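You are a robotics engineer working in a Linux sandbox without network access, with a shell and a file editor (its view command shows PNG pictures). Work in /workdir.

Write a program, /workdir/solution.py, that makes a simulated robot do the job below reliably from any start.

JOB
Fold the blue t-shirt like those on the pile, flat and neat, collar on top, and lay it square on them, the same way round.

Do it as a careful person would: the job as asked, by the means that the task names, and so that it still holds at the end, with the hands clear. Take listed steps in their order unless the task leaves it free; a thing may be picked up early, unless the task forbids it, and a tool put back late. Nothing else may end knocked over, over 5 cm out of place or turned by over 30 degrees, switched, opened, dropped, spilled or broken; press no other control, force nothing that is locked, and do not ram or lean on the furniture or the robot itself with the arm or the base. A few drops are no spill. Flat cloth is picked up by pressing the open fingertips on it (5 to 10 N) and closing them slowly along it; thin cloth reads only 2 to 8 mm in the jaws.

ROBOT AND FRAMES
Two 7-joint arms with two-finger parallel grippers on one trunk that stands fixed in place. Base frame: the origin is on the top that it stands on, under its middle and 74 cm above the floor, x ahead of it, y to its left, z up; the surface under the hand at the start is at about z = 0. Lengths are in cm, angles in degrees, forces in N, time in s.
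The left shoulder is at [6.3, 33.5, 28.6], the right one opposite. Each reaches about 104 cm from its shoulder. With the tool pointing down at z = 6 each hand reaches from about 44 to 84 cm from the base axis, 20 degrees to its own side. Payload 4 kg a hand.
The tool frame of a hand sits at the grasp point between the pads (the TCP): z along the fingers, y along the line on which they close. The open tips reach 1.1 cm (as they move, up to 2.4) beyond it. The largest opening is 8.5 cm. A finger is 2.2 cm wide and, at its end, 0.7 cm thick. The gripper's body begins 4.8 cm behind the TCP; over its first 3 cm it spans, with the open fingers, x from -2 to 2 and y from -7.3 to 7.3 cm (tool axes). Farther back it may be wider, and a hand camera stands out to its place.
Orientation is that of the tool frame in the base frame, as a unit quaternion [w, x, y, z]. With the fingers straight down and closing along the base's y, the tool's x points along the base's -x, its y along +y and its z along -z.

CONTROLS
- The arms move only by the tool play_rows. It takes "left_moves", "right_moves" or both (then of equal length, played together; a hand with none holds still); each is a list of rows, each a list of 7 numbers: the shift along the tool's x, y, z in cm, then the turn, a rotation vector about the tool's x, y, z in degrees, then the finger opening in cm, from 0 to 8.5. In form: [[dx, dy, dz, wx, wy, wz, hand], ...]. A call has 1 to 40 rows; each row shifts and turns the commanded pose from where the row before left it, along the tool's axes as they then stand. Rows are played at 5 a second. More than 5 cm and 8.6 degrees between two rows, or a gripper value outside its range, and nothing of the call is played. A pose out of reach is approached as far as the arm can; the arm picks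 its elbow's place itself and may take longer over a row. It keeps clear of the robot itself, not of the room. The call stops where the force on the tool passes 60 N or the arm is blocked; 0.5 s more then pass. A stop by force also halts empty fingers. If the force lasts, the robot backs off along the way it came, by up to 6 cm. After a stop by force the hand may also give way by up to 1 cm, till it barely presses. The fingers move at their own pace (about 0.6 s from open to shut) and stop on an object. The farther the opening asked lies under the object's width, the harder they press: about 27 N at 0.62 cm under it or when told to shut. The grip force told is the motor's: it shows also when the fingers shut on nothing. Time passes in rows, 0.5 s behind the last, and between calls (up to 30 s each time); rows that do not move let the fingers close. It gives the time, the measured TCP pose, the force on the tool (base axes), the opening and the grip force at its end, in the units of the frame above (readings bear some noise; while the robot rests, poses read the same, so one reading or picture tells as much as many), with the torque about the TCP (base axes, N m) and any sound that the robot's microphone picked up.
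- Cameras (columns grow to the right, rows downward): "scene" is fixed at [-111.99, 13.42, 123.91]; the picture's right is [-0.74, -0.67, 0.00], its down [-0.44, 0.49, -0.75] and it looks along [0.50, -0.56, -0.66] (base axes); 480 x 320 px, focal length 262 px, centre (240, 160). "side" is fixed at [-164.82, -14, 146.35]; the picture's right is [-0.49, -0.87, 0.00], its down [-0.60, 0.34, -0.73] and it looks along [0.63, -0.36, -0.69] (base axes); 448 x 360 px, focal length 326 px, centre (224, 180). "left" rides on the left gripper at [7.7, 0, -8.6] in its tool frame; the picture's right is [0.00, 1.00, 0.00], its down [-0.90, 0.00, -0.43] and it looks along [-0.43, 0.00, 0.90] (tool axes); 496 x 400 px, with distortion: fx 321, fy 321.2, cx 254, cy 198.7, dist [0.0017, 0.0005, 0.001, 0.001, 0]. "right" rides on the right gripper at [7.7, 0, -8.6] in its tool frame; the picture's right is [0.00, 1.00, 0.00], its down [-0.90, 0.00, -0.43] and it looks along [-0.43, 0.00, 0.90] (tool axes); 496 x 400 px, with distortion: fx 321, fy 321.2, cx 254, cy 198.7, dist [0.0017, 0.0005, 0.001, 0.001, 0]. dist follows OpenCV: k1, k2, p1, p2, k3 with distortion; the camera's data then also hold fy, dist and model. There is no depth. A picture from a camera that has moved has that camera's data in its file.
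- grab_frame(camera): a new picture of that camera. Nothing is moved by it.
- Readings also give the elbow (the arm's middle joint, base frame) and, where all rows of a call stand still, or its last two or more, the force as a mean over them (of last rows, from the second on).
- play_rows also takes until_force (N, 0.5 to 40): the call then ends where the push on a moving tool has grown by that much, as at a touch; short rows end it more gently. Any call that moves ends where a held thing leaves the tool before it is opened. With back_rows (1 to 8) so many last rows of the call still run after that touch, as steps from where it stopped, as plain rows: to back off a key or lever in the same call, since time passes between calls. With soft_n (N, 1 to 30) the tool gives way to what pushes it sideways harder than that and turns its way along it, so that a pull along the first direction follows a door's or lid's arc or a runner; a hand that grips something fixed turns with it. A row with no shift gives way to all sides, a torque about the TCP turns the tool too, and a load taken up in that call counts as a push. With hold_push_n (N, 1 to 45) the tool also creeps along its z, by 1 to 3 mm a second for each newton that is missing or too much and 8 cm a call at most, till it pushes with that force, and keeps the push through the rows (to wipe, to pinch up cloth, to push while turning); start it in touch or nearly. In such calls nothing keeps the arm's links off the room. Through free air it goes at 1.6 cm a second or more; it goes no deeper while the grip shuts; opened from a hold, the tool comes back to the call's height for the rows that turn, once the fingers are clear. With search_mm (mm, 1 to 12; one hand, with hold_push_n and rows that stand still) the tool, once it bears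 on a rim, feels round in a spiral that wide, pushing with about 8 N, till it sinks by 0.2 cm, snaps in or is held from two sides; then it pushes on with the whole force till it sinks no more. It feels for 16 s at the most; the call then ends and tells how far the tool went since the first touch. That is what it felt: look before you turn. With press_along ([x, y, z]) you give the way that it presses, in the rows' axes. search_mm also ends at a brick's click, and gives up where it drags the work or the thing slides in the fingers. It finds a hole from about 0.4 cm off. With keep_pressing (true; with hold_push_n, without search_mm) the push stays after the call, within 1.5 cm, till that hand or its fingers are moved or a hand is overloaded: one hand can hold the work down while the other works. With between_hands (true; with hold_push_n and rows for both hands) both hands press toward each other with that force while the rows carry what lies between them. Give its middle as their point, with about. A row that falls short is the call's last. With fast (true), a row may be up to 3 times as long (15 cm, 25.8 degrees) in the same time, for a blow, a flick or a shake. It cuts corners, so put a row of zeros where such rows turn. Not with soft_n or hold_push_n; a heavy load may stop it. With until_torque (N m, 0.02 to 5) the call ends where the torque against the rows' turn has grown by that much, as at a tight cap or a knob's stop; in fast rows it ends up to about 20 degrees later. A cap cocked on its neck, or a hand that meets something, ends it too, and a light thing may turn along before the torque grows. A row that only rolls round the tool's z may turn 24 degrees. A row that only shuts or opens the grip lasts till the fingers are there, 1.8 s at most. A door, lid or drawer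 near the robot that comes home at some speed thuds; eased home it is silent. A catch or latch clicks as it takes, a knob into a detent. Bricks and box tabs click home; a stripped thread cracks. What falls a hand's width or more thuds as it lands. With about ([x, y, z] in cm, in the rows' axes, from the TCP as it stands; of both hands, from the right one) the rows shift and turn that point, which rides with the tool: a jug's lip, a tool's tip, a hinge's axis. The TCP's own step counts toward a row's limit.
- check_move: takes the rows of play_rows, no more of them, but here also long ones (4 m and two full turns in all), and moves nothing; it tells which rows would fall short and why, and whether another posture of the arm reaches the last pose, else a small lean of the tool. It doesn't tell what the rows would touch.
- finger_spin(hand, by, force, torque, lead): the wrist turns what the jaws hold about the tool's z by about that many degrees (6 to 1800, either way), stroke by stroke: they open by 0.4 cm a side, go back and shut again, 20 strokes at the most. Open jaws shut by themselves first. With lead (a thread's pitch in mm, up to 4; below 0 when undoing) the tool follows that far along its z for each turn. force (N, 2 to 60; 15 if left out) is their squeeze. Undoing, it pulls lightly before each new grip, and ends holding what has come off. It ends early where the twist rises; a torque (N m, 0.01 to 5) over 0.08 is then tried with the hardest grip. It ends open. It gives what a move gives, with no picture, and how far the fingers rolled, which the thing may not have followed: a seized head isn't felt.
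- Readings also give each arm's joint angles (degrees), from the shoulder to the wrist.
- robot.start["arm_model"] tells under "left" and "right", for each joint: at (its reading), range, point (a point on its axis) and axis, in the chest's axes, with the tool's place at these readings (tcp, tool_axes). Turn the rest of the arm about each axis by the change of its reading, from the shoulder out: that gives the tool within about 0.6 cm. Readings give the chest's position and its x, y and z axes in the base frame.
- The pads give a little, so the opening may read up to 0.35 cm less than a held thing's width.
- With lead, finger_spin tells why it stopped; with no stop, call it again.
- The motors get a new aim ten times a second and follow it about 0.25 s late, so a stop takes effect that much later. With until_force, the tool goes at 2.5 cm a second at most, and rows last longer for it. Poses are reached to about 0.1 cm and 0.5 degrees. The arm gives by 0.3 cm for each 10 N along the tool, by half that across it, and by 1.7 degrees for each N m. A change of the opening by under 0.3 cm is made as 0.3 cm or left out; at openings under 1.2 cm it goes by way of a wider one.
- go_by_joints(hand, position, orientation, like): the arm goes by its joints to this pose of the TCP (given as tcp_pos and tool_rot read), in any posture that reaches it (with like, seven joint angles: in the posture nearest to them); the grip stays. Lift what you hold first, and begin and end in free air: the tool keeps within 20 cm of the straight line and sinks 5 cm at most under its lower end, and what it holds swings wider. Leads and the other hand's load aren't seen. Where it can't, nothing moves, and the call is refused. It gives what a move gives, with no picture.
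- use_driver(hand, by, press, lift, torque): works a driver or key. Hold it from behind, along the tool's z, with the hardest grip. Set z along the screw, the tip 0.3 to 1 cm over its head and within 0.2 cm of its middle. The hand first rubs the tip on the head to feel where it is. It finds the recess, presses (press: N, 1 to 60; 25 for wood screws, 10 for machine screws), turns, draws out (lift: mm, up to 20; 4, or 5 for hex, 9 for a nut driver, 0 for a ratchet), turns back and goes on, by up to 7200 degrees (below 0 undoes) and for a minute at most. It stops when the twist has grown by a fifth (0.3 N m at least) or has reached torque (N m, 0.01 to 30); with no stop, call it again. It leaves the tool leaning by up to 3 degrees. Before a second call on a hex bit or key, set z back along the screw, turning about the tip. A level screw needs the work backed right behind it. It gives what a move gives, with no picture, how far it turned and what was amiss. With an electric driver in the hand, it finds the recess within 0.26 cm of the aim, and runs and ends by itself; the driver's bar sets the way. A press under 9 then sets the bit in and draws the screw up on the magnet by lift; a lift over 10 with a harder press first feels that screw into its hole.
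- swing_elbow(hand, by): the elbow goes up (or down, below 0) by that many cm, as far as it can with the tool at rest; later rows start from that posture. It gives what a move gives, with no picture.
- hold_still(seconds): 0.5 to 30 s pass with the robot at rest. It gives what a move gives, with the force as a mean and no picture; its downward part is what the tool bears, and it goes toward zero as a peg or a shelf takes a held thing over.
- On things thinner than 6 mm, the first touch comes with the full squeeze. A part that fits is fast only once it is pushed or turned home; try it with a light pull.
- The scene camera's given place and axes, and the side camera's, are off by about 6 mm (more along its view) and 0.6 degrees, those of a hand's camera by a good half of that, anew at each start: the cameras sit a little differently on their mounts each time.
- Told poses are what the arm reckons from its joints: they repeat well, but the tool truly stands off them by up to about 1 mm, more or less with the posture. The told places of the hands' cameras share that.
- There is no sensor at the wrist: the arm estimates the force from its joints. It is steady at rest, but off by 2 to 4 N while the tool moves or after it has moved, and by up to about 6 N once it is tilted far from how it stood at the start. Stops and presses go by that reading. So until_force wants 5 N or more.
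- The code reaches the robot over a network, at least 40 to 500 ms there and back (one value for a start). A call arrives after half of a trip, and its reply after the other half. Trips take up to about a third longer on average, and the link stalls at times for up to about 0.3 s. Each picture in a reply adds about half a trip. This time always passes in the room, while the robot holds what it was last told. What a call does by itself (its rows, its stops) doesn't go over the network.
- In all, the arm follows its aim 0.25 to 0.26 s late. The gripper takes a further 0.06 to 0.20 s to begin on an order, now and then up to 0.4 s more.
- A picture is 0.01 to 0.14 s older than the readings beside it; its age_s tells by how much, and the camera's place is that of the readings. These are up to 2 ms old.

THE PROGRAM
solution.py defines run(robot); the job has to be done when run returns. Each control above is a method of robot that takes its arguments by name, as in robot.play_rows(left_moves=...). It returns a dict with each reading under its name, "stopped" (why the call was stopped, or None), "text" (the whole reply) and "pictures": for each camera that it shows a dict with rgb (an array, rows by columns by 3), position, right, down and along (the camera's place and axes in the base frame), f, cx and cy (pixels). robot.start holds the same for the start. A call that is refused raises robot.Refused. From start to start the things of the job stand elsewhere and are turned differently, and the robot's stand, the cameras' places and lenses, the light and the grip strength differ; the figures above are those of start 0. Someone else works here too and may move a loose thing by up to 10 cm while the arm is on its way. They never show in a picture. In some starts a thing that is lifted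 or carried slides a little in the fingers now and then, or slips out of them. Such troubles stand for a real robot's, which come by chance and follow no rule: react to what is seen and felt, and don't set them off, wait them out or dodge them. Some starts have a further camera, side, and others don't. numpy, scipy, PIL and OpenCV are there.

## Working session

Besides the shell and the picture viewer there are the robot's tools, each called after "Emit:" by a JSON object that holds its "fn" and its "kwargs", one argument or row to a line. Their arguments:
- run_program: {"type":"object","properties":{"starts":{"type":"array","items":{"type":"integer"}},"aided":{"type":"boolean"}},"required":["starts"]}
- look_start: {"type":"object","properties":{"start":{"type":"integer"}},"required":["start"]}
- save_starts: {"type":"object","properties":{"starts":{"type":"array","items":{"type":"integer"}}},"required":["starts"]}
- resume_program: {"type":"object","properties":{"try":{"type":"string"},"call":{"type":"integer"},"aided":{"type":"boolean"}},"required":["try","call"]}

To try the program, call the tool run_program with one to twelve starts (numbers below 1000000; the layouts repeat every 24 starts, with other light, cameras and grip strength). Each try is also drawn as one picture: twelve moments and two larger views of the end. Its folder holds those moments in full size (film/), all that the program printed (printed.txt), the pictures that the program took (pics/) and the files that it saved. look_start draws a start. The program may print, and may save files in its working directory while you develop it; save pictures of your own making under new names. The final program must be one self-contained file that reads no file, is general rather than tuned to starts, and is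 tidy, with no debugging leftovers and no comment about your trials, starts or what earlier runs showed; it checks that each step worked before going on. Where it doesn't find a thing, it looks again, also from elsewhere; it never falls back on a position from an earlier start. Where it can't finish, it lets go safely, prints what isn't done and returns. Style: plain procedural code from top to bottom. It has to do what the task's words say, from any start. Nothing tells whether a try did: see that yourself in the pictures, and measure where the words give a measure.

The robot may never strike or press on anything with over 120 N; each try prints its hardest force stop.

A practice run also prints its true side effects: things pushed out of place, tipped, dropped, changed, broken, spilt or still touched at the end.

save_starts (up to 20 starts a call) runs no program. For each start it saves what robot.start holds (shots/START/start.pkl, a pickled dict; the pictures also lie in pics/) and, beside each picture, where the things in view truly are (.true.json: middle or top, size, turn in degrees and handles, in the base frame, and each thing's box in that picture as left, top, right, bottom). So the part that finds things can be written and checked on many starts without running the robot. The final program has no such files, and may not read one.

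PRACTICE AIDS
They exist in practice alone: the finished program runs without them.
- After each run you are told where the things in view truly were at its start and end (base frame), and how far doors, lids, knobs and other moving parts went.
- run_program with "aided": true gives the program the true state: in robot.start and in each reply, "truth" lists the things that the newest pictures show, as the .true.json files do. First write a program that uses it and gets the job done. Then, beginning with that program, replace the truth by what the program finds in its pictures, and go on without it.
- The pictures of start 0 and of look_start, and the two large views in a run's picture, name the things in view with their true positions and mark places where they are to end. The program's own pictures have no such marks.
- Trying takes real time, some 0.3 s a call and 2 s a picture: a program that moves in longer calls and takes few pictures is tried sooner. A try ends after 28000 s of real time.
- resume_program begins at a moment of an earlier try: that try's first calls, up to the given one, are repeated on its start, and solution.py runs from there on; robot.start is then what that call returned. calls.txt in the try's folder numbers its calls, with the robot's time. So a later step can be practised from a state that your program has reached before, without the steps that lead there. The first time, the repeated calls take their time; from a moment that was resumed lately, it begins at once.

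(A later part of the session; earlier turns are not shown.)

```bash
cd /workdir && cat core.py motion.py
```

```text
"""Fold the crumpled blue t-shirt and lay it on the pile of folded ones."""
from itertools import product

import cv2
import numpy as np
from scipy.spatial.distance import cdist
from scipy.spatial.transform import Rotation

HANDS = ("left", "right")
SHOULDER = {"left": np.array([6.0, 33.0, 28.6]), "right": np.array([6.0, -33.0, 28.6])}
UPPER_ARM, FOREARM, HAND_LENGTH = 42.1, 31.4, 31.0
CAMERA_IN_TOOL = np.array([7.7, 0.0, -8.6])
SIGHT_IN_TOOL = np.array([-0.25, 0.0, 0.97])    # the middle of what the fingers leave of the picture
TIP = 2.35          # shut fingertips beyond the TCP
UP = np.array([0.0, 0.0, 1.0])
COLUMN = np.outer([-24, -16, -8, 0], UP)        # an arm's foot, from its shoulder
GIRTH = np.array([7, 8, 9, 10, 11, 12, 11, 10, 9, 8, 7, 7, 7, 7, 6.5, 4])   # room around an arm's points
CHANGE = np.array([0.12, 0.12, 0.12, 0.06, 0.06, 0.04])     # weights of a change of pose
DRIFT = np.array([0.08, 0.08, 0.04, 0.14, 0.14, 0.14])      # of the elbow, for a change of pose
SAFE_HEIGHT = 20.0
REACH = 103.8       # of the fingertips from the shoulder
LEVEL = np.zeros(2)
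TABLE_DEPTH = 68.0
PX = 5.0            # pixels per cm in top views

state = {}


class Trouble(Exception):
    """A step did not work."""


def unit(v):
    v = np.asarray(v, float)
    return v / max(np.linalg.norm(v), 1e-9)


def units(rows):
    return rows / np.maximum(np.linalg.norm(rows, axis=-1, keepdims=True), 1e-9)


def heading(v):
    return np.degrees(np.arctan2(v[1], v[0]))


def direction(degrees):
    return np.array([np.cos(np.radians(degrees)), np.sin(np.radians(degrees))])


def left_of(v):
    return np.array([-v[1], v[0]])


def wrap(degrees):
    return (degrees + 180.0) % 360.0 - 180.0


def from_wall(xy):
    return state["wall"][1] - np.asarray(xy)[..., :2] @ state["wall"][0]


def along_wall(xy):
    return np.asarray(xy)[..., :2] @ left_of(state["wall"][0])


def spot(along, out, *height):
    """The point so far to the left of the robot, along the wall, and so far out from the wall."""
    normal, distance = state["wall"]
    return np.r_[along * left_of(normal) + (distance - out) * normal, height]


# A shirt's frame is its origin and the direction from its collar down; x runs across it, to the left.

def place(frame, x, y, *height):
    return np.r_[frame[0] - x * left_of(frame[1]) + y * frame[1], height]


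def local(frame, xy):
    return (np.asarray(xy)[..., :2] - frame[0]) @ np.c_[-left_of(frame[1]), frame[1]]


# ---------------------------------------------------------------- seeing

def project(cam, points):
    d = np.asarray(points, float) - np.asarray(cam["position"])
    depth = d @ np.asarray(cam["along"])
    safe = np.maximum(depth, 1e-3)
    x, y = d @ np.asarray(cam["right"]) / safe, d @ np.asarray(cam["down"]) / safe
    if cam.get("dist") is not None:
        k1, k2, p1, p2, k3 = cam["dist"]
        r = np.minimum(x * x + y * y, 2.0)
        g = 1 + k1 * r + k2 * r * r + k3 * r ** 3
        x, y = (x * g + 2 * p1 * x * y + p2 * (r + 2 * x * x),
                y * g + p1 * (r + 2 * y * y) + 2 * p2 * x * y)
    uv = np.stack([cam["cx"] + cam["f"] * x, cam["cy"] + cam.get("fy", cam["f"]) * y], -1)
    uv[depth < 1] = -1000
    return uv


def to_plane(cam, u, v, z):
    rays = (np.outer((u - cam["cx"]) / cam["f"], cam["right"])
            + np.outer((v - cam["cy"]) / cam.get("fy", cam["f"]), cam["down"]) + cam["along"])
    reach = (z - cam["position"][2]) / np.minimum(rays[:, 2:], -1e-3)
    return (np.asarray(cam["position"]) + rays * reach)[:, :2]


def table_colour(rgb):
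    pixels = rgb.reshape(-1, 3).astype(float)
    plain = (np.ptp(pixels, axis=1) < 0.35 * pixels[:, 0]) & (pixels[:, 0] > pixels[:, 2]) & (pixels[:, 0] > 70)
    return np.median(pixels[plain], 0) if plain.sum() > 500 else np.array([155.0, 148.0, 130.0])


def colours(rgb):
    """Masks of the shirts' blue and of the yellow print, in a picture whose table is grey."""
    r, g, b = cv2.split(cv2.GaussianBlur(rgb.astype(np.float32), (0, 0), 0.8))
    blue = b - r > 0.2 * (b + r) + 3
    greener = cv2.GaussianBlur(blue * (g - r - 0.38 * (b - r)), (0, 0), 3) > 0.5
    return blue & ~greener, (r - b > 0.25 * (r + b)) & (g > 0.7 * r) & (r > 80)


def top_view(cams, middle, half, z):
    """The plane at height z as seen from above; rows run along the base's x, columns along its y."""
    steps = (np.arange(int(2 * half * PX)) + 0.5) / PX - half
    x, y = np.meshgrid(middle[0] + steps, middle[1] + steps, indexing="ij")
    points = np.stack([x, y, np.full_like(x, z)], -1)
    rgb, best = np.zeros(x.shape + (3,), np.uint8), np.zeros(x.shape)
    for cam in cams:
        uv = project(cam, points).astype(np.float32)
        free = cv2.remap(cam["free"], uv[..., 0], uv[..., 1], cv2.INTER_NEAREST)
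        steep = free * (cam["position"][2] - z) / np.linalg.norm(points - cam["position"], axis=-1)
        take = steep > best
        rgb[take] = cv2.remap(cam["rgb"], uv[..., 0], uv[..., 1], cv2.INTER_LINEAR)[take]
        best = np.maximum(best, steep)
    blue, yellow = colours(rgb)
    seen = best > 0
    return {"rgb": rgb, "seen": seen, "blue": blue & seen, "yellow": yellow & seen,
            "xy": points[..., :2], "origin": points[0, 0, :2]}


def at(view, layer, xy):
    index = np.rint((np.asarray(xy) - view["origin"]) * PX).astype(int)
    index = np.clip(index, 0, layer.shape[0] - 1)
    return layer[index[..., 0], index[..., 1]]


def disc(radius):
    size = 2 * int(round(radius * PX)) + 1
    return cv2.getStructuringElement(cv2.MORPH_ELLIPSE, (size, size))


def blobs(mask, least_area):
    """Filled connected pieces of a mask, the largest first."""
    contours, _ = cv2.findContours(mask.astype(np.uint8), cv2.RETR_EXTERNAL, cv2.CHAIN_APPROX_NONE)
    found = []
    for contour in sorted(contours, key=cv2.contourArea, reverse=True):
        if cv2.contourArea(contour) >= least_area * PX * PX:
            found.append(cv2.drawContours(np.zeros(mask.shape, np.uint8), [contour], -1, 1, -1) > 0)
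    return found


def outline(view, mask, spacing=0.25):
    """A blob's rim as evenly spaced points, counter-clockwise, and which of them are truly its rim."""
    contours, _ = cv2.findContours(mask.astype(np.uint8), cv2.RETR_EXTERNAL, cv2.CHAIN_APPROX_NONE)
    rim = max(contours, key=cv2.contourArea)[:, 0, ::-1] / PX + view["origin"]
    rim = (np.roll(rim, 1, 0) + rim + np.roll(rim, -1, 0)) / 3
    if np.sum(rim[:, 0] * np.roll(rim[:, 1], -1) - rim[:, 1] * np.roll(rim[:, 0], -1)) < 0:
        rim = rim[::-1]
    closed = np.vstack([rim, rim[:1]])
    length = np.r_[0, np.cumsum(np.linalg.norm(np.diff(closed, axis=0), axis=1))]
    marks = np.arange(0, length[-1], spacing)
    rim = np.c_[np.interp(marks, length, closed[:, 0]), np.interp(marks, length, closed[:, 1])]
    inner = cv2.erode(view["seen"].astype(np.uint8), disc(0.6), borderValue=0)
    return rim, at(view, inner, rim) > 0


def fit_line(points):
    middle = points.mean(0)
    _, spread, axes = np.linalg.svd(points - middle, full_matrices=False)
    along = axes[0] * np.sign(axes[0] @ (points[-1] - points[0]) + 1e-9)
    return middle, along, spread[1] / np.sqrt(len(points))


def square_corners(rim, real, arm=7.0, slack=16.0, rough=0.16):
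    """Convex corners of about a right angle with two straight edges."""
    n, k = len(rim), int(arm / 0.25)
    back, ahead = np.roll(rim, k, 0) - rim, np.roll(rim, -k, 0) - rim
    angle = np.degrees(np.arctan2(ahead[:, 0] * back[:, 1] - ahead[:, 1] * back[:, 0],
                                  (ahead * back).sum(1))) % 360
    found = []
    for i in np.nonzero(angle < 125)[0]:
        near = np.arange(i - k, i + k + 1) % n
        if angle[i] > angle[near[k // 2:-(k // 2)]].min() or not real[near].all():
            continue
        p, a, rough_a = fit_line(rim[near[k - 3::-1]])
        q, b, rough_b = fit_line(rim[near[k + 3:]])
        spread = np.degrees(np.arccos(np.clip(a @ b, -1, 1)))
        if abs(spread - 90) < slack and max(rough_a, rough_b) < rough:
            tip = p + a * np.linalg.solve(np.c_[a, -b], q - p)[0]
            found.append({"tip": tip, "back": a, "ahead": b, "index": i,
                          "flaw": abs(spread - 90) / slack + (rough_a + rough_b) / rough})
    return found


def find_wall(cams):
    """The wall's foot: a thin dark line with plain, light surfaces on both sides."""
    points, weights = [], []
    for cam in cams:
        rgb = cv2.GaussianBlur(cam["rgb"].astype(np.float32), (0, 0), 1.2)
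        grey = rgb.mean(2)
        closed = cv2.morphologyEx(grey, cv2.MORPH_CLOSE, np.ones((15, 15), np.uint8))
        plain = ((rgb.max(2) - rgb.min(2) < 0.26 * rgb.max(2)) & (closed > 0.6 * np.median(grey))
                 & (rgb[..., 2] < 1.28 * rgb[..., 0]))
        plain = cv2.erode(plain.astype(np.uint8) & cam["free"], np.ones((21, 21), np.uint8))
        depth = 1 - grey / np.maximum(closed, 1)
        v, u = np.nonzero((depth > 0.06) & (plain > 0))
        points.append(to_plane(cam, u, v, 0.0))
        weights.append(np.minimum(depth[v, u], 0.25))
    points, weights = np.vstack(points), np.concatenate(weights)
    best = (0.0, 0.0, 0.0)
    for angle in np.arange(-90, 90, 0.5):
        votes, edges = np.histogram(points @ direction(angle), np.arange(20, 110, 0.25), weights=weights)
        votes = np.convolve(votes, np.ones(3), "same")
        if votes.max() > best[0]:
            best = (votes.max(), angle, edges[votes.argmax()] + 0.125)
    return (direction(best[1]), best[2]) if best[0] > 25 else None


def find_prints(view):
    """Frames of the prints in view, with the cloth around each: a sun, with lettering below it."""
    found = []
    for cloth in blobs(view["blue"], 300):
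        inner = cv2.erode(cloth.astype(np.uint8), disc(1.0)) > 0
        discs = cv2.morphologyEx((view["yellow"] & inner).astype(np.uint8), cv2.MORPH_OPEN, disc(0.8))
        for sun in blobs(discs, 6):
            centre = view["xy"][sun].mean(0)
            away = np.linalg.norm(view["xy"] - centre, axis=-1)
            ring = inner & view["seen"] & (away > 5.4) & (away < 12.5)
            red = view["rgb"][..., 0]
            letters = view["xy"][ring & ~view["yellow"] & (red > 1.5 * np.median(red[ring]))]
            if len(letters) > 6 * PX * PX:
                middle, along, _ = fit_line(letters)
                down = left_of(along) * np.sign(left_of(along) @ (middle - centre))
                found.append(((centre, down), cloth))
    return found


def edge_line(along, across):
    """Offset and slope of a straight edge, from points of which a few may stray."""
    if len(along) < 24:
        return None
    half = len(along) // 2
    order = np.argsort(along)
    a, b = order[:half], order[-half:]
    slope = np.median((across[b] - across[a]) / np.maximum(along[b] - along[a], 1e-3))
    return np.median(across - slope * along), slope


def collar_height(x, y):
    """Where the collar's two tips lie along a shirt, from rim points in its print's frame."""
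    tips = [y[(side * x > 3) & (side * x < 11) & (y < -10) & (y > -25)] for side in (-1, 1)]
    return None if min(map(len, tips)) < 12 else np.mean([tip.min() for tip in tips])


def folded_shape(view, frame, cloth):
    """Frame at the collar, width and length of a folded shirt that is seen whole."""
    rim, real = outline(view, cloth)
    for _ in range(2):
        x, y = local(frame, rim[real]).T
        near = (np.abs(x) < 10) & (y > 9) & (y < 25)
        end = edge_line(x[near], y[near])
        if end is None:
            return None
        frame = (frame[0], direction(heading(frame[1]) + np.degrees(np.arctan(end[1]))))
    x, y = local(frame, rim[real]).T
    sides = [x[(side * x > 8) & (side * x < 19) & (y > -10) & (y < end[0] - 3)] for side in (-1, 1)]
    collar = collar_height(x, y)
    if collar is None or min(map(len, sides)) < 40:
        return None
    right, left = map(np.median, sides)
    return {"frame": (place(frame, (left + right) / 2, collar), frame[1]), "sun": frame[0],
            "width": left - right, "length": end[0] - collar}


# ---------------------------------------------------------------- moving
# A pose is [x, y, z, lean x, lean y, yaw]: the fingers lean from straight down toward
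# (lean x, lean y), in degrees, and the yaw is not wrapped, as the wrist has end stops.

def rotation(pose):
    pose = np.asarray(pose, float)
    lean = Rotation.from_rotvec(pose[..., [4, 3, 2]] * [1, -1, 0], degrees=True)
    spin = Rotation.from_rotvec(pose[..., [5, 5, 5]] * [0, 0, 1], degrees=True)
    return lean * spin * Rotation.from_euler("y", 180, degrees=True)


def other(hand):
    return HANDS[hand == "left"]


def note(reply):
    """Take over the readings of a reply."""
    for hand in HANDS:
        tcp = np.array(reply[hand + "_tcp_pos"], float)
        turn = Rotation.from_quat(np.roll(reply[hand + "_tool_rot"], -1))
        axis = turn.apply([0, 0, 1])
        lean = unit(axis[:2]) * np.degrees(np.arccos(np.clip(-axis[2], -1, 1)))
        yaw = heading((Rotation.from_rotvec([-lean[1], lean[0], 0], degrees=True) * turn).apply([-1, 0, 0]))
        if hand in state["pose"]:
            expected = state["pose"][hand][5]
        else:
            last_joint = reply[hand + "_joint angles"][6] * (1 if hand == "right" else -1)
            expected = heading(tcp - HAND_LENGTH * axis - SHOULDER[hand]) + 180 + last_joint
        state["pose"][hand] = np.r_[tcp, lean, expected + wrap(yaw - expected)]
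        state["opening"][hand] = reply[hand + "_opening"]
    state["reply"] = reply
    return reply


def arm_joints(hand, poses):
    """Elbow and wrist of an arm that keeps its elbow up, the tool's axes, and the wrist's distance."""
    axes = rotation(poses).as_matrix()
    wrist = poses[:, :3] - HAND_LENGTH * axes[:, :, 2]
    span = np.linalg.norm(wrist - SHOULDER[hand], axis=1, keepdims=True)
    out = (wrist - SHOULDER[hand]) / span
    up = units(UP - out * out[:, 2:])
    held = np.clip(span, 11, UPPER_ARM + FOREARM - 0.1)
    ahead = (UPPER_ARM ** 2 - FOREARM ** 2 + held ** 2) / (2 * held)
    elbow = SHOULDER[hand] + out * ahead + up * np.sqrt(np.maximum(UPPER_ARM ** 2 - ahead ** 2, 0))
    return elbow, wrist, axes, span[:, 0]


def arm_points(hand, poses):
    """Points along the arm, from the shoulder to the gripper's body, and last the camera."""
    elbow, wrist, axes, _ = arm_joints(hand, poses)
    shoulder, palm = np.broadcast_to(SHOULDER[hand], elbow.shape), poses[:, :3] - 7 * axes[:, :, 2]
    links = ((shoulder, elbow, 6), (elbow, wrist, 5), (wrist, palm, 4))
    points = [a + (b - a) * (i + 1) / n for a, b, n in links for i in range(n)]
    return np.stack(points + [poses[:, :3] + axes @ CAMERA_IN_TOOL], 1)


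def wrist_angles(hand, poses):
    """The arm's bearing, how far the wrist bends, and how far it and its last joint are twisted."""
    elbow, wrist, axes, _ = arm_joints(hand, poses)
    out = wrist - SHOULDER[hand]
    forearm, side = units(wrist - elbow), units(np.cross(UP, out))
    local = np.stack([np.cross(side, forearm), side, forearm], 1) @ axes
< truncated lines 346-398 >
... strain(hand, poses) + 0.003 * (size ** 2 + off ** 2) + 0.0002 * wrist_angles(hand, poses)[2] ** 2
    best = costs.argsort()[:30 if slack else 14]
    return poses[best], costs[best]


def clashes(lefts, rights):
    """The strain from each other's nearness, for each left pose with each right one."""
    return np.array([strain("left", lefts, pose) - strain("left", lefts) for pose in rights]).T


def best_pair(left, right, extra=0.0):
    """The cheapest pair from the poses, with their costs, of both hands, and its cost."""
    costs = left[1][:, None] + right[1] + clashes(left[0], right[0]) + extra
    i, j = np.unravel_index(costs.argmin(), costs.shape)
    return {"left": left[0][i], "right": right[0][j]}, costs[i, j]


def ridge_pair(left, right, line=None, slack=0):
    line = left - right if line is None else line
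    return best_pair(ridge_poses("left", left, line, slack), ridge_poses("right", right, line, slack))


def view_pose(hand, xy, height, yaws=None, beside=None):
    """The least strained pose whose camera looks steeply down on a point of the table."""
    yaw, size, slant = grid(np.arange(-120, 420, 15) if yaws is None else yaws,
                            np.arange(-50, 31, 5), np.arange(-15, 16, 7.5))
    poses = np.c_[np.zeros((len(yaw), 3)), (size * direction(yaw) + slant * direction(yaw + 90)).T, yaw]
    sight = rotation(poses).apply(SIGHT_IN_TOOL)
    poses[:, :3] = np.r_[xy, 0] - height * sight - rotation(poses).apply(CAMERA_IN_TOOL)
    cost = strain(hand, poses, beside) + 40 * (1 + sight[:, 2]) + 0.0001 * (yaw - state["pose"][hand][5]) ** 2
    return poses[cost.argmin()]


def moved(pose, shift):
    return pose + np.r_[shift, 0, 0, 0]


def tip_of(pose):
    return pose[..., :3] + TIP * rotation(pose).apply([0, 0, 1])


def smoothest(hand, choices, beside):
    """One pose from each set of (poses, costs), so that strain and change of pose are least."""
    before, total, links = state["pose"][hand][None], np.zeros(1), []
    for (poses, cost), rival in zip(choices, beside):
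        step = cdist(poses * CHANGE, before * CHANGE, "sqeuclidean") + total
        links.append(step.argmin(1))
        total, before = step.min(1) + cost + strain(hand, poses, rival), poses
    index, way = total.argmin(), []
    for (poses, _), link in zip(choices[::-1], links[::-1]):
        way.insert(0, poses[index])
        index = link[index]
    return way


def plan(choices):
    """Ways for one hand or both, clear of each other."""
    count = len(next(iter(choices.values())))
    ways = {hand: [None if hand in choices else state["pose"][hand]] * count for hand in HANDS}
    for hand in ("left", "right", "left") if len(choices) == 2 else choices:
        ways[hand] = smoothest(hand, choices[hand], ways[other(hand)])
    log_plan(ways, choices)  # dbg
    return {hand: ways[hand] for hand in choices}


def mind_elbow(hand):
    """The elbow drifts as the hand turns: raise it again when it strays far, or toward the wall."""
    elbow = np.array(state["reply"][hand + "_elbow"])
    highest = arm_joints(hand, state["pose"][hand][None])[0][0]
    astray = np.linalg.norm(elbow - highest)
    if astray > 17 or (astray > 5 and from_wall(elbow) < min(19.0, from_wall(highest))):
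        note(state["robot"].swing_elbow(hand=hand, by=float(highest[2] - elbow[2] + 3)))
        log("elbow")  # dbg


def unwind(hand):
    """Undo a drift of the upper arm about its own axis, where the hand has room for it."""
    reply, pose = state["reply"], state["pose"][hand]
    angles = list(reply[hand + "_joint angles"])
    if abs(angles[2]) > 75 and pose[2] > 13 and from_wall(pose) > 18:
        bearing = wrist_angles(hand, pose[None])[0][0]
        angles[:3] = float(bearing if hand == "right" else -bearing), abs(angles[1]), 0.0
        try:
            note(state["robot"].go_by_joints(hand=hand, position=reply[hand + "_tcp_pos"],
                                             orientation=reply[hand + "_tool_rot"], like=angles))
        except state["robot"].Refused:
            note(state["robot"].swing_elbow(hand=hand, by=15))
            log("refused")  # dbg
        log("unwind")  # dbg


def go(goals, gap=None):
    """Take free hands to poses, on an arc about their shoulders."""
    count = 2 + int(max(np.linalg.norm((goal - state["pose"][hand]) * [1, 1, 1, 0.3, 0.3, 0.2])
                        for hand, goal in goals.items()) / 9)
    choices = {}
    for hand, goal in goals.items():
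        start, shoulder = state["pose"][hand], SHOULDER[hand][:2]
        radii = [np.linalg.norm(pose[:2] - shoulder) for pose in (start, goal)]
        bearings = [heading(pose[:2] - shoulder) for pose in (start, goal)]
        farther, higher, lean_x, lean_y = grid([-8, 0, 8], [0, 8], np.arange(-45, 46, 15), np.arange(-45, 46, 15))
        choices[hand] = []
        for share in np.arange(1, count) / count:
            out = direction(np.interp(share, [0, 1], bearings))
            pose = np.r_[shoulder + np.interp(share, [0, 1], radii) * out, (start + share * (goal - start))[2:]]
            pose[2] = max(pose[2], min(SAFE_HEIGHT, start[2] + 9 * count * share, goal[2] + 9 * count * (1 - share)))
            detour = np.c_[np.outer(farther, out), higher, lean_x, lean_y, 0 * higher]
            choices[hand].append((pose + detour, 0.2 * ((detour * CHANGE) ** 2).sum(1)))
        choices[hand].append((goal[None], 0.0))
    travel(plan(choices), None if gap is None else {hand: gap for hand in goals}, 10.0)
    for hand in goals:
        unwind(hand)


def steps_through(ways, pace):
    """Cut the hands' ways, given by equally many poses, into poses one row apart."""
    at_now = {hand: state["pose"][hand] for hand in ways}
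    steps = {hand: [] for hand in ways}
    for leg in zip(*ways.values()):
        goal = dict(zip(ways, leg))
        changes = [goal[hand] - at_now[hand] for hand in ways]
        count = int(np.ceil(max(max(np.linalg.norm(c[:3]) / pace, np.linalg.norm(c[3:5]) / 9.0,
                                    abs(c[5]) / 15.0, 0.01) for c in changes)))
        for hand, change in zip(ways, changes):
            steps[hand] += [at_now[hand] + change * (i + 1) / count for i in range(count)]
        at_now = goal
    return steps


def play(steps, grips=None, **options):
    """Play poses one row apart; grips holds an opening, or one for each row, for a hand."""
    count = len(next(iter(steps.values())))
    grips = {hand: np.broadcast_to((grips or {}).get(hand, state["grip"][hand]), count) for hand in steps}
    for first in range(0, count, 40):
        moves = {}
        for hand, poses in steps.items():
            rows, before = [], state["pose"][hand]
            for pose, grip in zip(poses[first:first + 40], grips[hand][first:first + 40]):
                back = rotation(before).inv()
                rows.append([*back.apply(pose[:3] - before[:3]).tolist(),
                             *(back * rotation(pose)).as_rotvec(degrees=True).tolist(), float(grip)])
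                before = pose
            moves[hand + "_moves"] = rows
            state["grip"][hand] = rows[-1][6]
            state["pose"][hand] = before
        reply = note(state["robot"].play_rows(**moves, **(options or {"fast": True})))
        log("play")  # dbg
        if reply["stopped"] and "until_force" not in options:
            raise Trouble("a move was stopped: %s" % reply["stopped"])


def travel(ways, grips=None, pace=5.0):
    """Move along the ways, in parts so short that an elbow cannot drift into the wall within one."""
    steps = steps_through(ways, pace)
    drift = 0.0
    for hand, poses in steps.items():
        change = np.diff([state["pose"][hand], *poses], axis=0)
        room = from_wall(arm_joints(hand, np.array(poses))[0]) if state.get("wall") else 60.0
        drift = np.maximum(drift, np.linalg.norm(change * DRIFT, axis=1) / np.clip(room - 6, 8, 40))
    part = (np.cumsum(drift) / np.sum(drift) * np.ceil(np.sum(drift)) - 1e-6).astype(int)
    for number in np.unique(part):
        play({hand: np.array(poses)[part == number] for hand, poses in steps.items()}, grips)
        for hand in steps if state.get("wall") else ():
            mind_elbow(hand)


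def wait(seconds):
    note(state["robot"].hold_still(seconds=seconds))
    log("wait")  # dbg


def prepared(hand, reply):
    """A hand's picture with the table turned grey, and a mask of what the robot itself leaves free."""
    cam = dict(reply["pictures"][hand])
    white = state["white"].setdefault(hand, table_colour(cam["rgb"]))
    cam["rgb"] = np.clip(cam["rgb"] * (140 / white), 0, 255).astype(np.uint8)
    cam["position"] = np.asarray(cam["position"], float)
    free = np.zeros(cam["rgb"].shape[:2], np.uint8)
    free[2:-2, 2:-2] = 1
    pose, half = state["pose"][hand], state["opening"][hand] / 2
    end = TIP + 0.1 - 0.07 * half ** 2
    for side in (-1, 1):
        finger = [(x, side * y, z) for x in (-1.3, 1.3)
                  for y, z in ((half - 0.3, end), (half + 1.2, end), (half - 0.3, -4.5), (half + 4.2, -4.5))]
        corners = project(cam, pose[:3] + rotation(pose).apply(finger))
        cv2.fillConvexPoly(free, cv2.convexHull(corners.astype(np.int32)), 0)
    links = [(np.zeros(3), 100 * UP, 3.0)]
    for arm in HANDS:
        elbow, at_now = np.array(state["reply"][arm + "_elbow"]), state["pose"][arm]
        links += [(SHOULDER[arm] * [1, 1, 0], SHOULDER[arm], 5.5), (SHOULDER[arm], elbow, 6.0)]
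        if arm != hand:
            wrist, palm, camera = at_now[:3] + rotation(at_now).apply(
                [[0, 0, -HAND_LENGTH], [0, 0, -7], CAMERA_IN_TOOL])
            links += [(elbow, wrist, 6.0), (wrist, palm, 6.0), (palm, camera, 4.0), (palm, at_now[:3], 4.0)]
    for start, stop, radius in links:
        points = np.linspace(start, stop, 25)
        for (u, v), depth in zip(project(cam, points), (points - cam["position"]) @ cam["along"]):
            if depth > 8:
                cv2.circle(free, (int(u), int(v)), int(cam["f"] * radius / depth), 0, -1)
    cam["free"] = free
    return cam


def picture(hand):
    cam = prepared(hand, state["robot"].grab_frame(camera=hand))
    keep(cam)  # dbg
    return cam


def touch_height(pose):
    """Height of the TCP over a surface on which the fingertips rest."""
    lean = np.radians(np.linalg.norm(pose[3:5]))
    return TIP * np.cos(lean) + 1.0 * np.sin(lean)


def pinch(poses, gap=4.0, surface=0.0, drift=None):
    """Come down on the cloth with open fingers and gather it; a hand may drift as it closes."""
    low = {hand: np.r_[pose[:2], surface + touch_height(pose), pose[3:]] for hand, pose in poses.items()}
    steps = steps_through({hand: [moved(pose, [0, 0, 2.5])] for hand, pose in low.items()}, 5.0)
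    coming = len(next(iter(steps.values())))
    heights = [1.0, 0.3, -0.1, -0.12, -0.1, -0.06, -0.02, 0.02, 0.09]
    rubs = [0, 0, 0, 0, 0, 0, 0.15, -0.1, 0.1]      # a row that stood still would wait for the fingers
    shut = np.array([0, 0, 0, 0, 0.2, 0.4, 0.6, 0.8, 1])
    for hand, pose in low.items():
        way, ridge = (drift or {}).get(hand, np.zeros(2)), direction(pose[5])
        steps[hand] += [moved(pose, np.r_[way * s + ridge * r, h]) for s, r, h in zip(shut, rubs, heights)]
    play(steps, {hand: gap * (1 - np.r_[np.zeros(coming), shut]) for hand in poses})
    wait(0.5)


def pose_of(position, turn, near_yaw):
    """Poses from rotations, with the yaw nearest to the given one."""
    axis = turn.apply([0, 0, 1])
    size = np.degrees(np.arccos(np.clip(-axis[..., 2:], -1, 1)))
    lean = axis[..., :2] / np.maximum(np.linalg.norm(axis[..., :2], axis=-1, keepdims=True), 1e-9) * size
    upright = Rotation.from_rotvec(lean[..., [1, 0, 0]] * [-1, 1, 0], degrees=True) * turn
    side = upright.apply([-1, 0, 0])
    yaw = near_yaw + wrap(np.degrees(np.arctan2(side[..., 1], side[..., 0])) - near_yaw)
    return np.concatenate([position, lean, yaw[..., None]], -1)


def supple(tip, grasp, turn, toward):
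    return hinged(tip, grasp, turn, toward, 2.4)


def hinged(tip, grasp, turn, toward, give=1.0):
    """Poses, with their costs, of a hand that holds a fold; the fold is a hinge for it."""
    hinge, skew, twist = grid(np.arange(-84, 85, 6), give * np.arange(-30, 31, 10), give * np.arange(-24, 25, 12))
    turns = (Rotation.from_rotvec(np.outer(turn + twist, UP), degrees=True)
             * Rotation.from_rotvec(np.outer(hinge, np.r_[direction(grasp[5]), 0]), degrees=True)
             * rotation(grasp) * Rotation.from_rotvec(np.outer(skew, [0, 1, 0]), degrees=True))
    wanted = toward @ direction(grasp[5] + turn + 90)
    return (pose_of(tip - TIP * turns.apply([0, 0, 1]), turns, grasp[5] + turn),
            0.0015 * (hinge - wanted) ** 2 + 0.02 * (skew ** 2 + twist ** 2) / give ** 2)


def loose(tip, grasp, turn, toward):
    """Poses, with their costs, of a hand that holds a corner, which bends any way."""
    lean_x, lean_y, twist = grid(*[np.arange(-75, 76, 15)] * 3)
    poses = np.c_[np.zeros((len(twist), 3)), lean_x, lean_y, grasp[5] + turn + twist]
    poses[:, :3] = tip - tip_of(poses)
    cost = 0.0005 * ((lean_x - toward[0]) ** 2 + (lean_y - toward[1]) ** 2 + twist ** 2)
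    allowed = np.hypot(lean_x, lean_y) < 85
    return poses[allowed], cost[allowed]


def carry(grasps, stations, pace=4.0, holding=hinged):
    """Take cloth held at two places through stations of (left tip, right tip, wanted lean)."""
    before = np.r_[tip_of(state["pose"]["left"]), tip_of(state["pose"]["right"]), 0, 0]
    first = heading(grasps["left"][:2] - grasps["right"][:2])
    turn = np.mean([state["pose"][hand][5] - grasps[hand][5] for hand in HANDS])
    choices = {hand: [] for hand in HANDS}
    for station in map(np.concatenate, stations):
        count = int(np.linalg.norm((station - before)[:6].reshape(2, 3), axis=1).max() / (2 * pace)) + 1
        for left, right, toward in (np.split(s, [3, 6]) for s in np.linspace(before, station, count + 1)[1:]):
            turn += wrap(heading(left - right) - first - turn)
            choices["left"].append(holding(left, grasps["left"], turn, toward))
            choices["right"].append(holding(right, grasps["right"], turn, toward))
        before = station
    travel(plan(choices), None, pace)


def tips():
    return [tip_of(state["pose"][hand]) for hand in HANDS]


def let_go(hands=HANDS, gap=3.0, rise=10.0, sweep=LEVEL):
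    """Open, sweep over what was held to lay it flat, then draw back along the fingers and up."""
    steps = {}
    for hand in hands:
        pose = state["pose"][hand]
        away = unit(np.array([0, 0, 0.7]) - rotation(pose).apply([0, 0, 1]))
        steps[hand] = [moved(pose, [0, 0, z]) for z in (0.15, 0.3, 0.45)]
        if np.any(sweep):
            steps[hand] += [moved(pose, np.r_[sweep * share, 0.3]) for share in (0.25, 0.5, 0.75, 1)]
        steps[hand] += [moved(steps[hand][-1], away * rise * share) for share in (0.15, 0.5, 1)]
    play(steps, {hand: gap for hand in hands})
```

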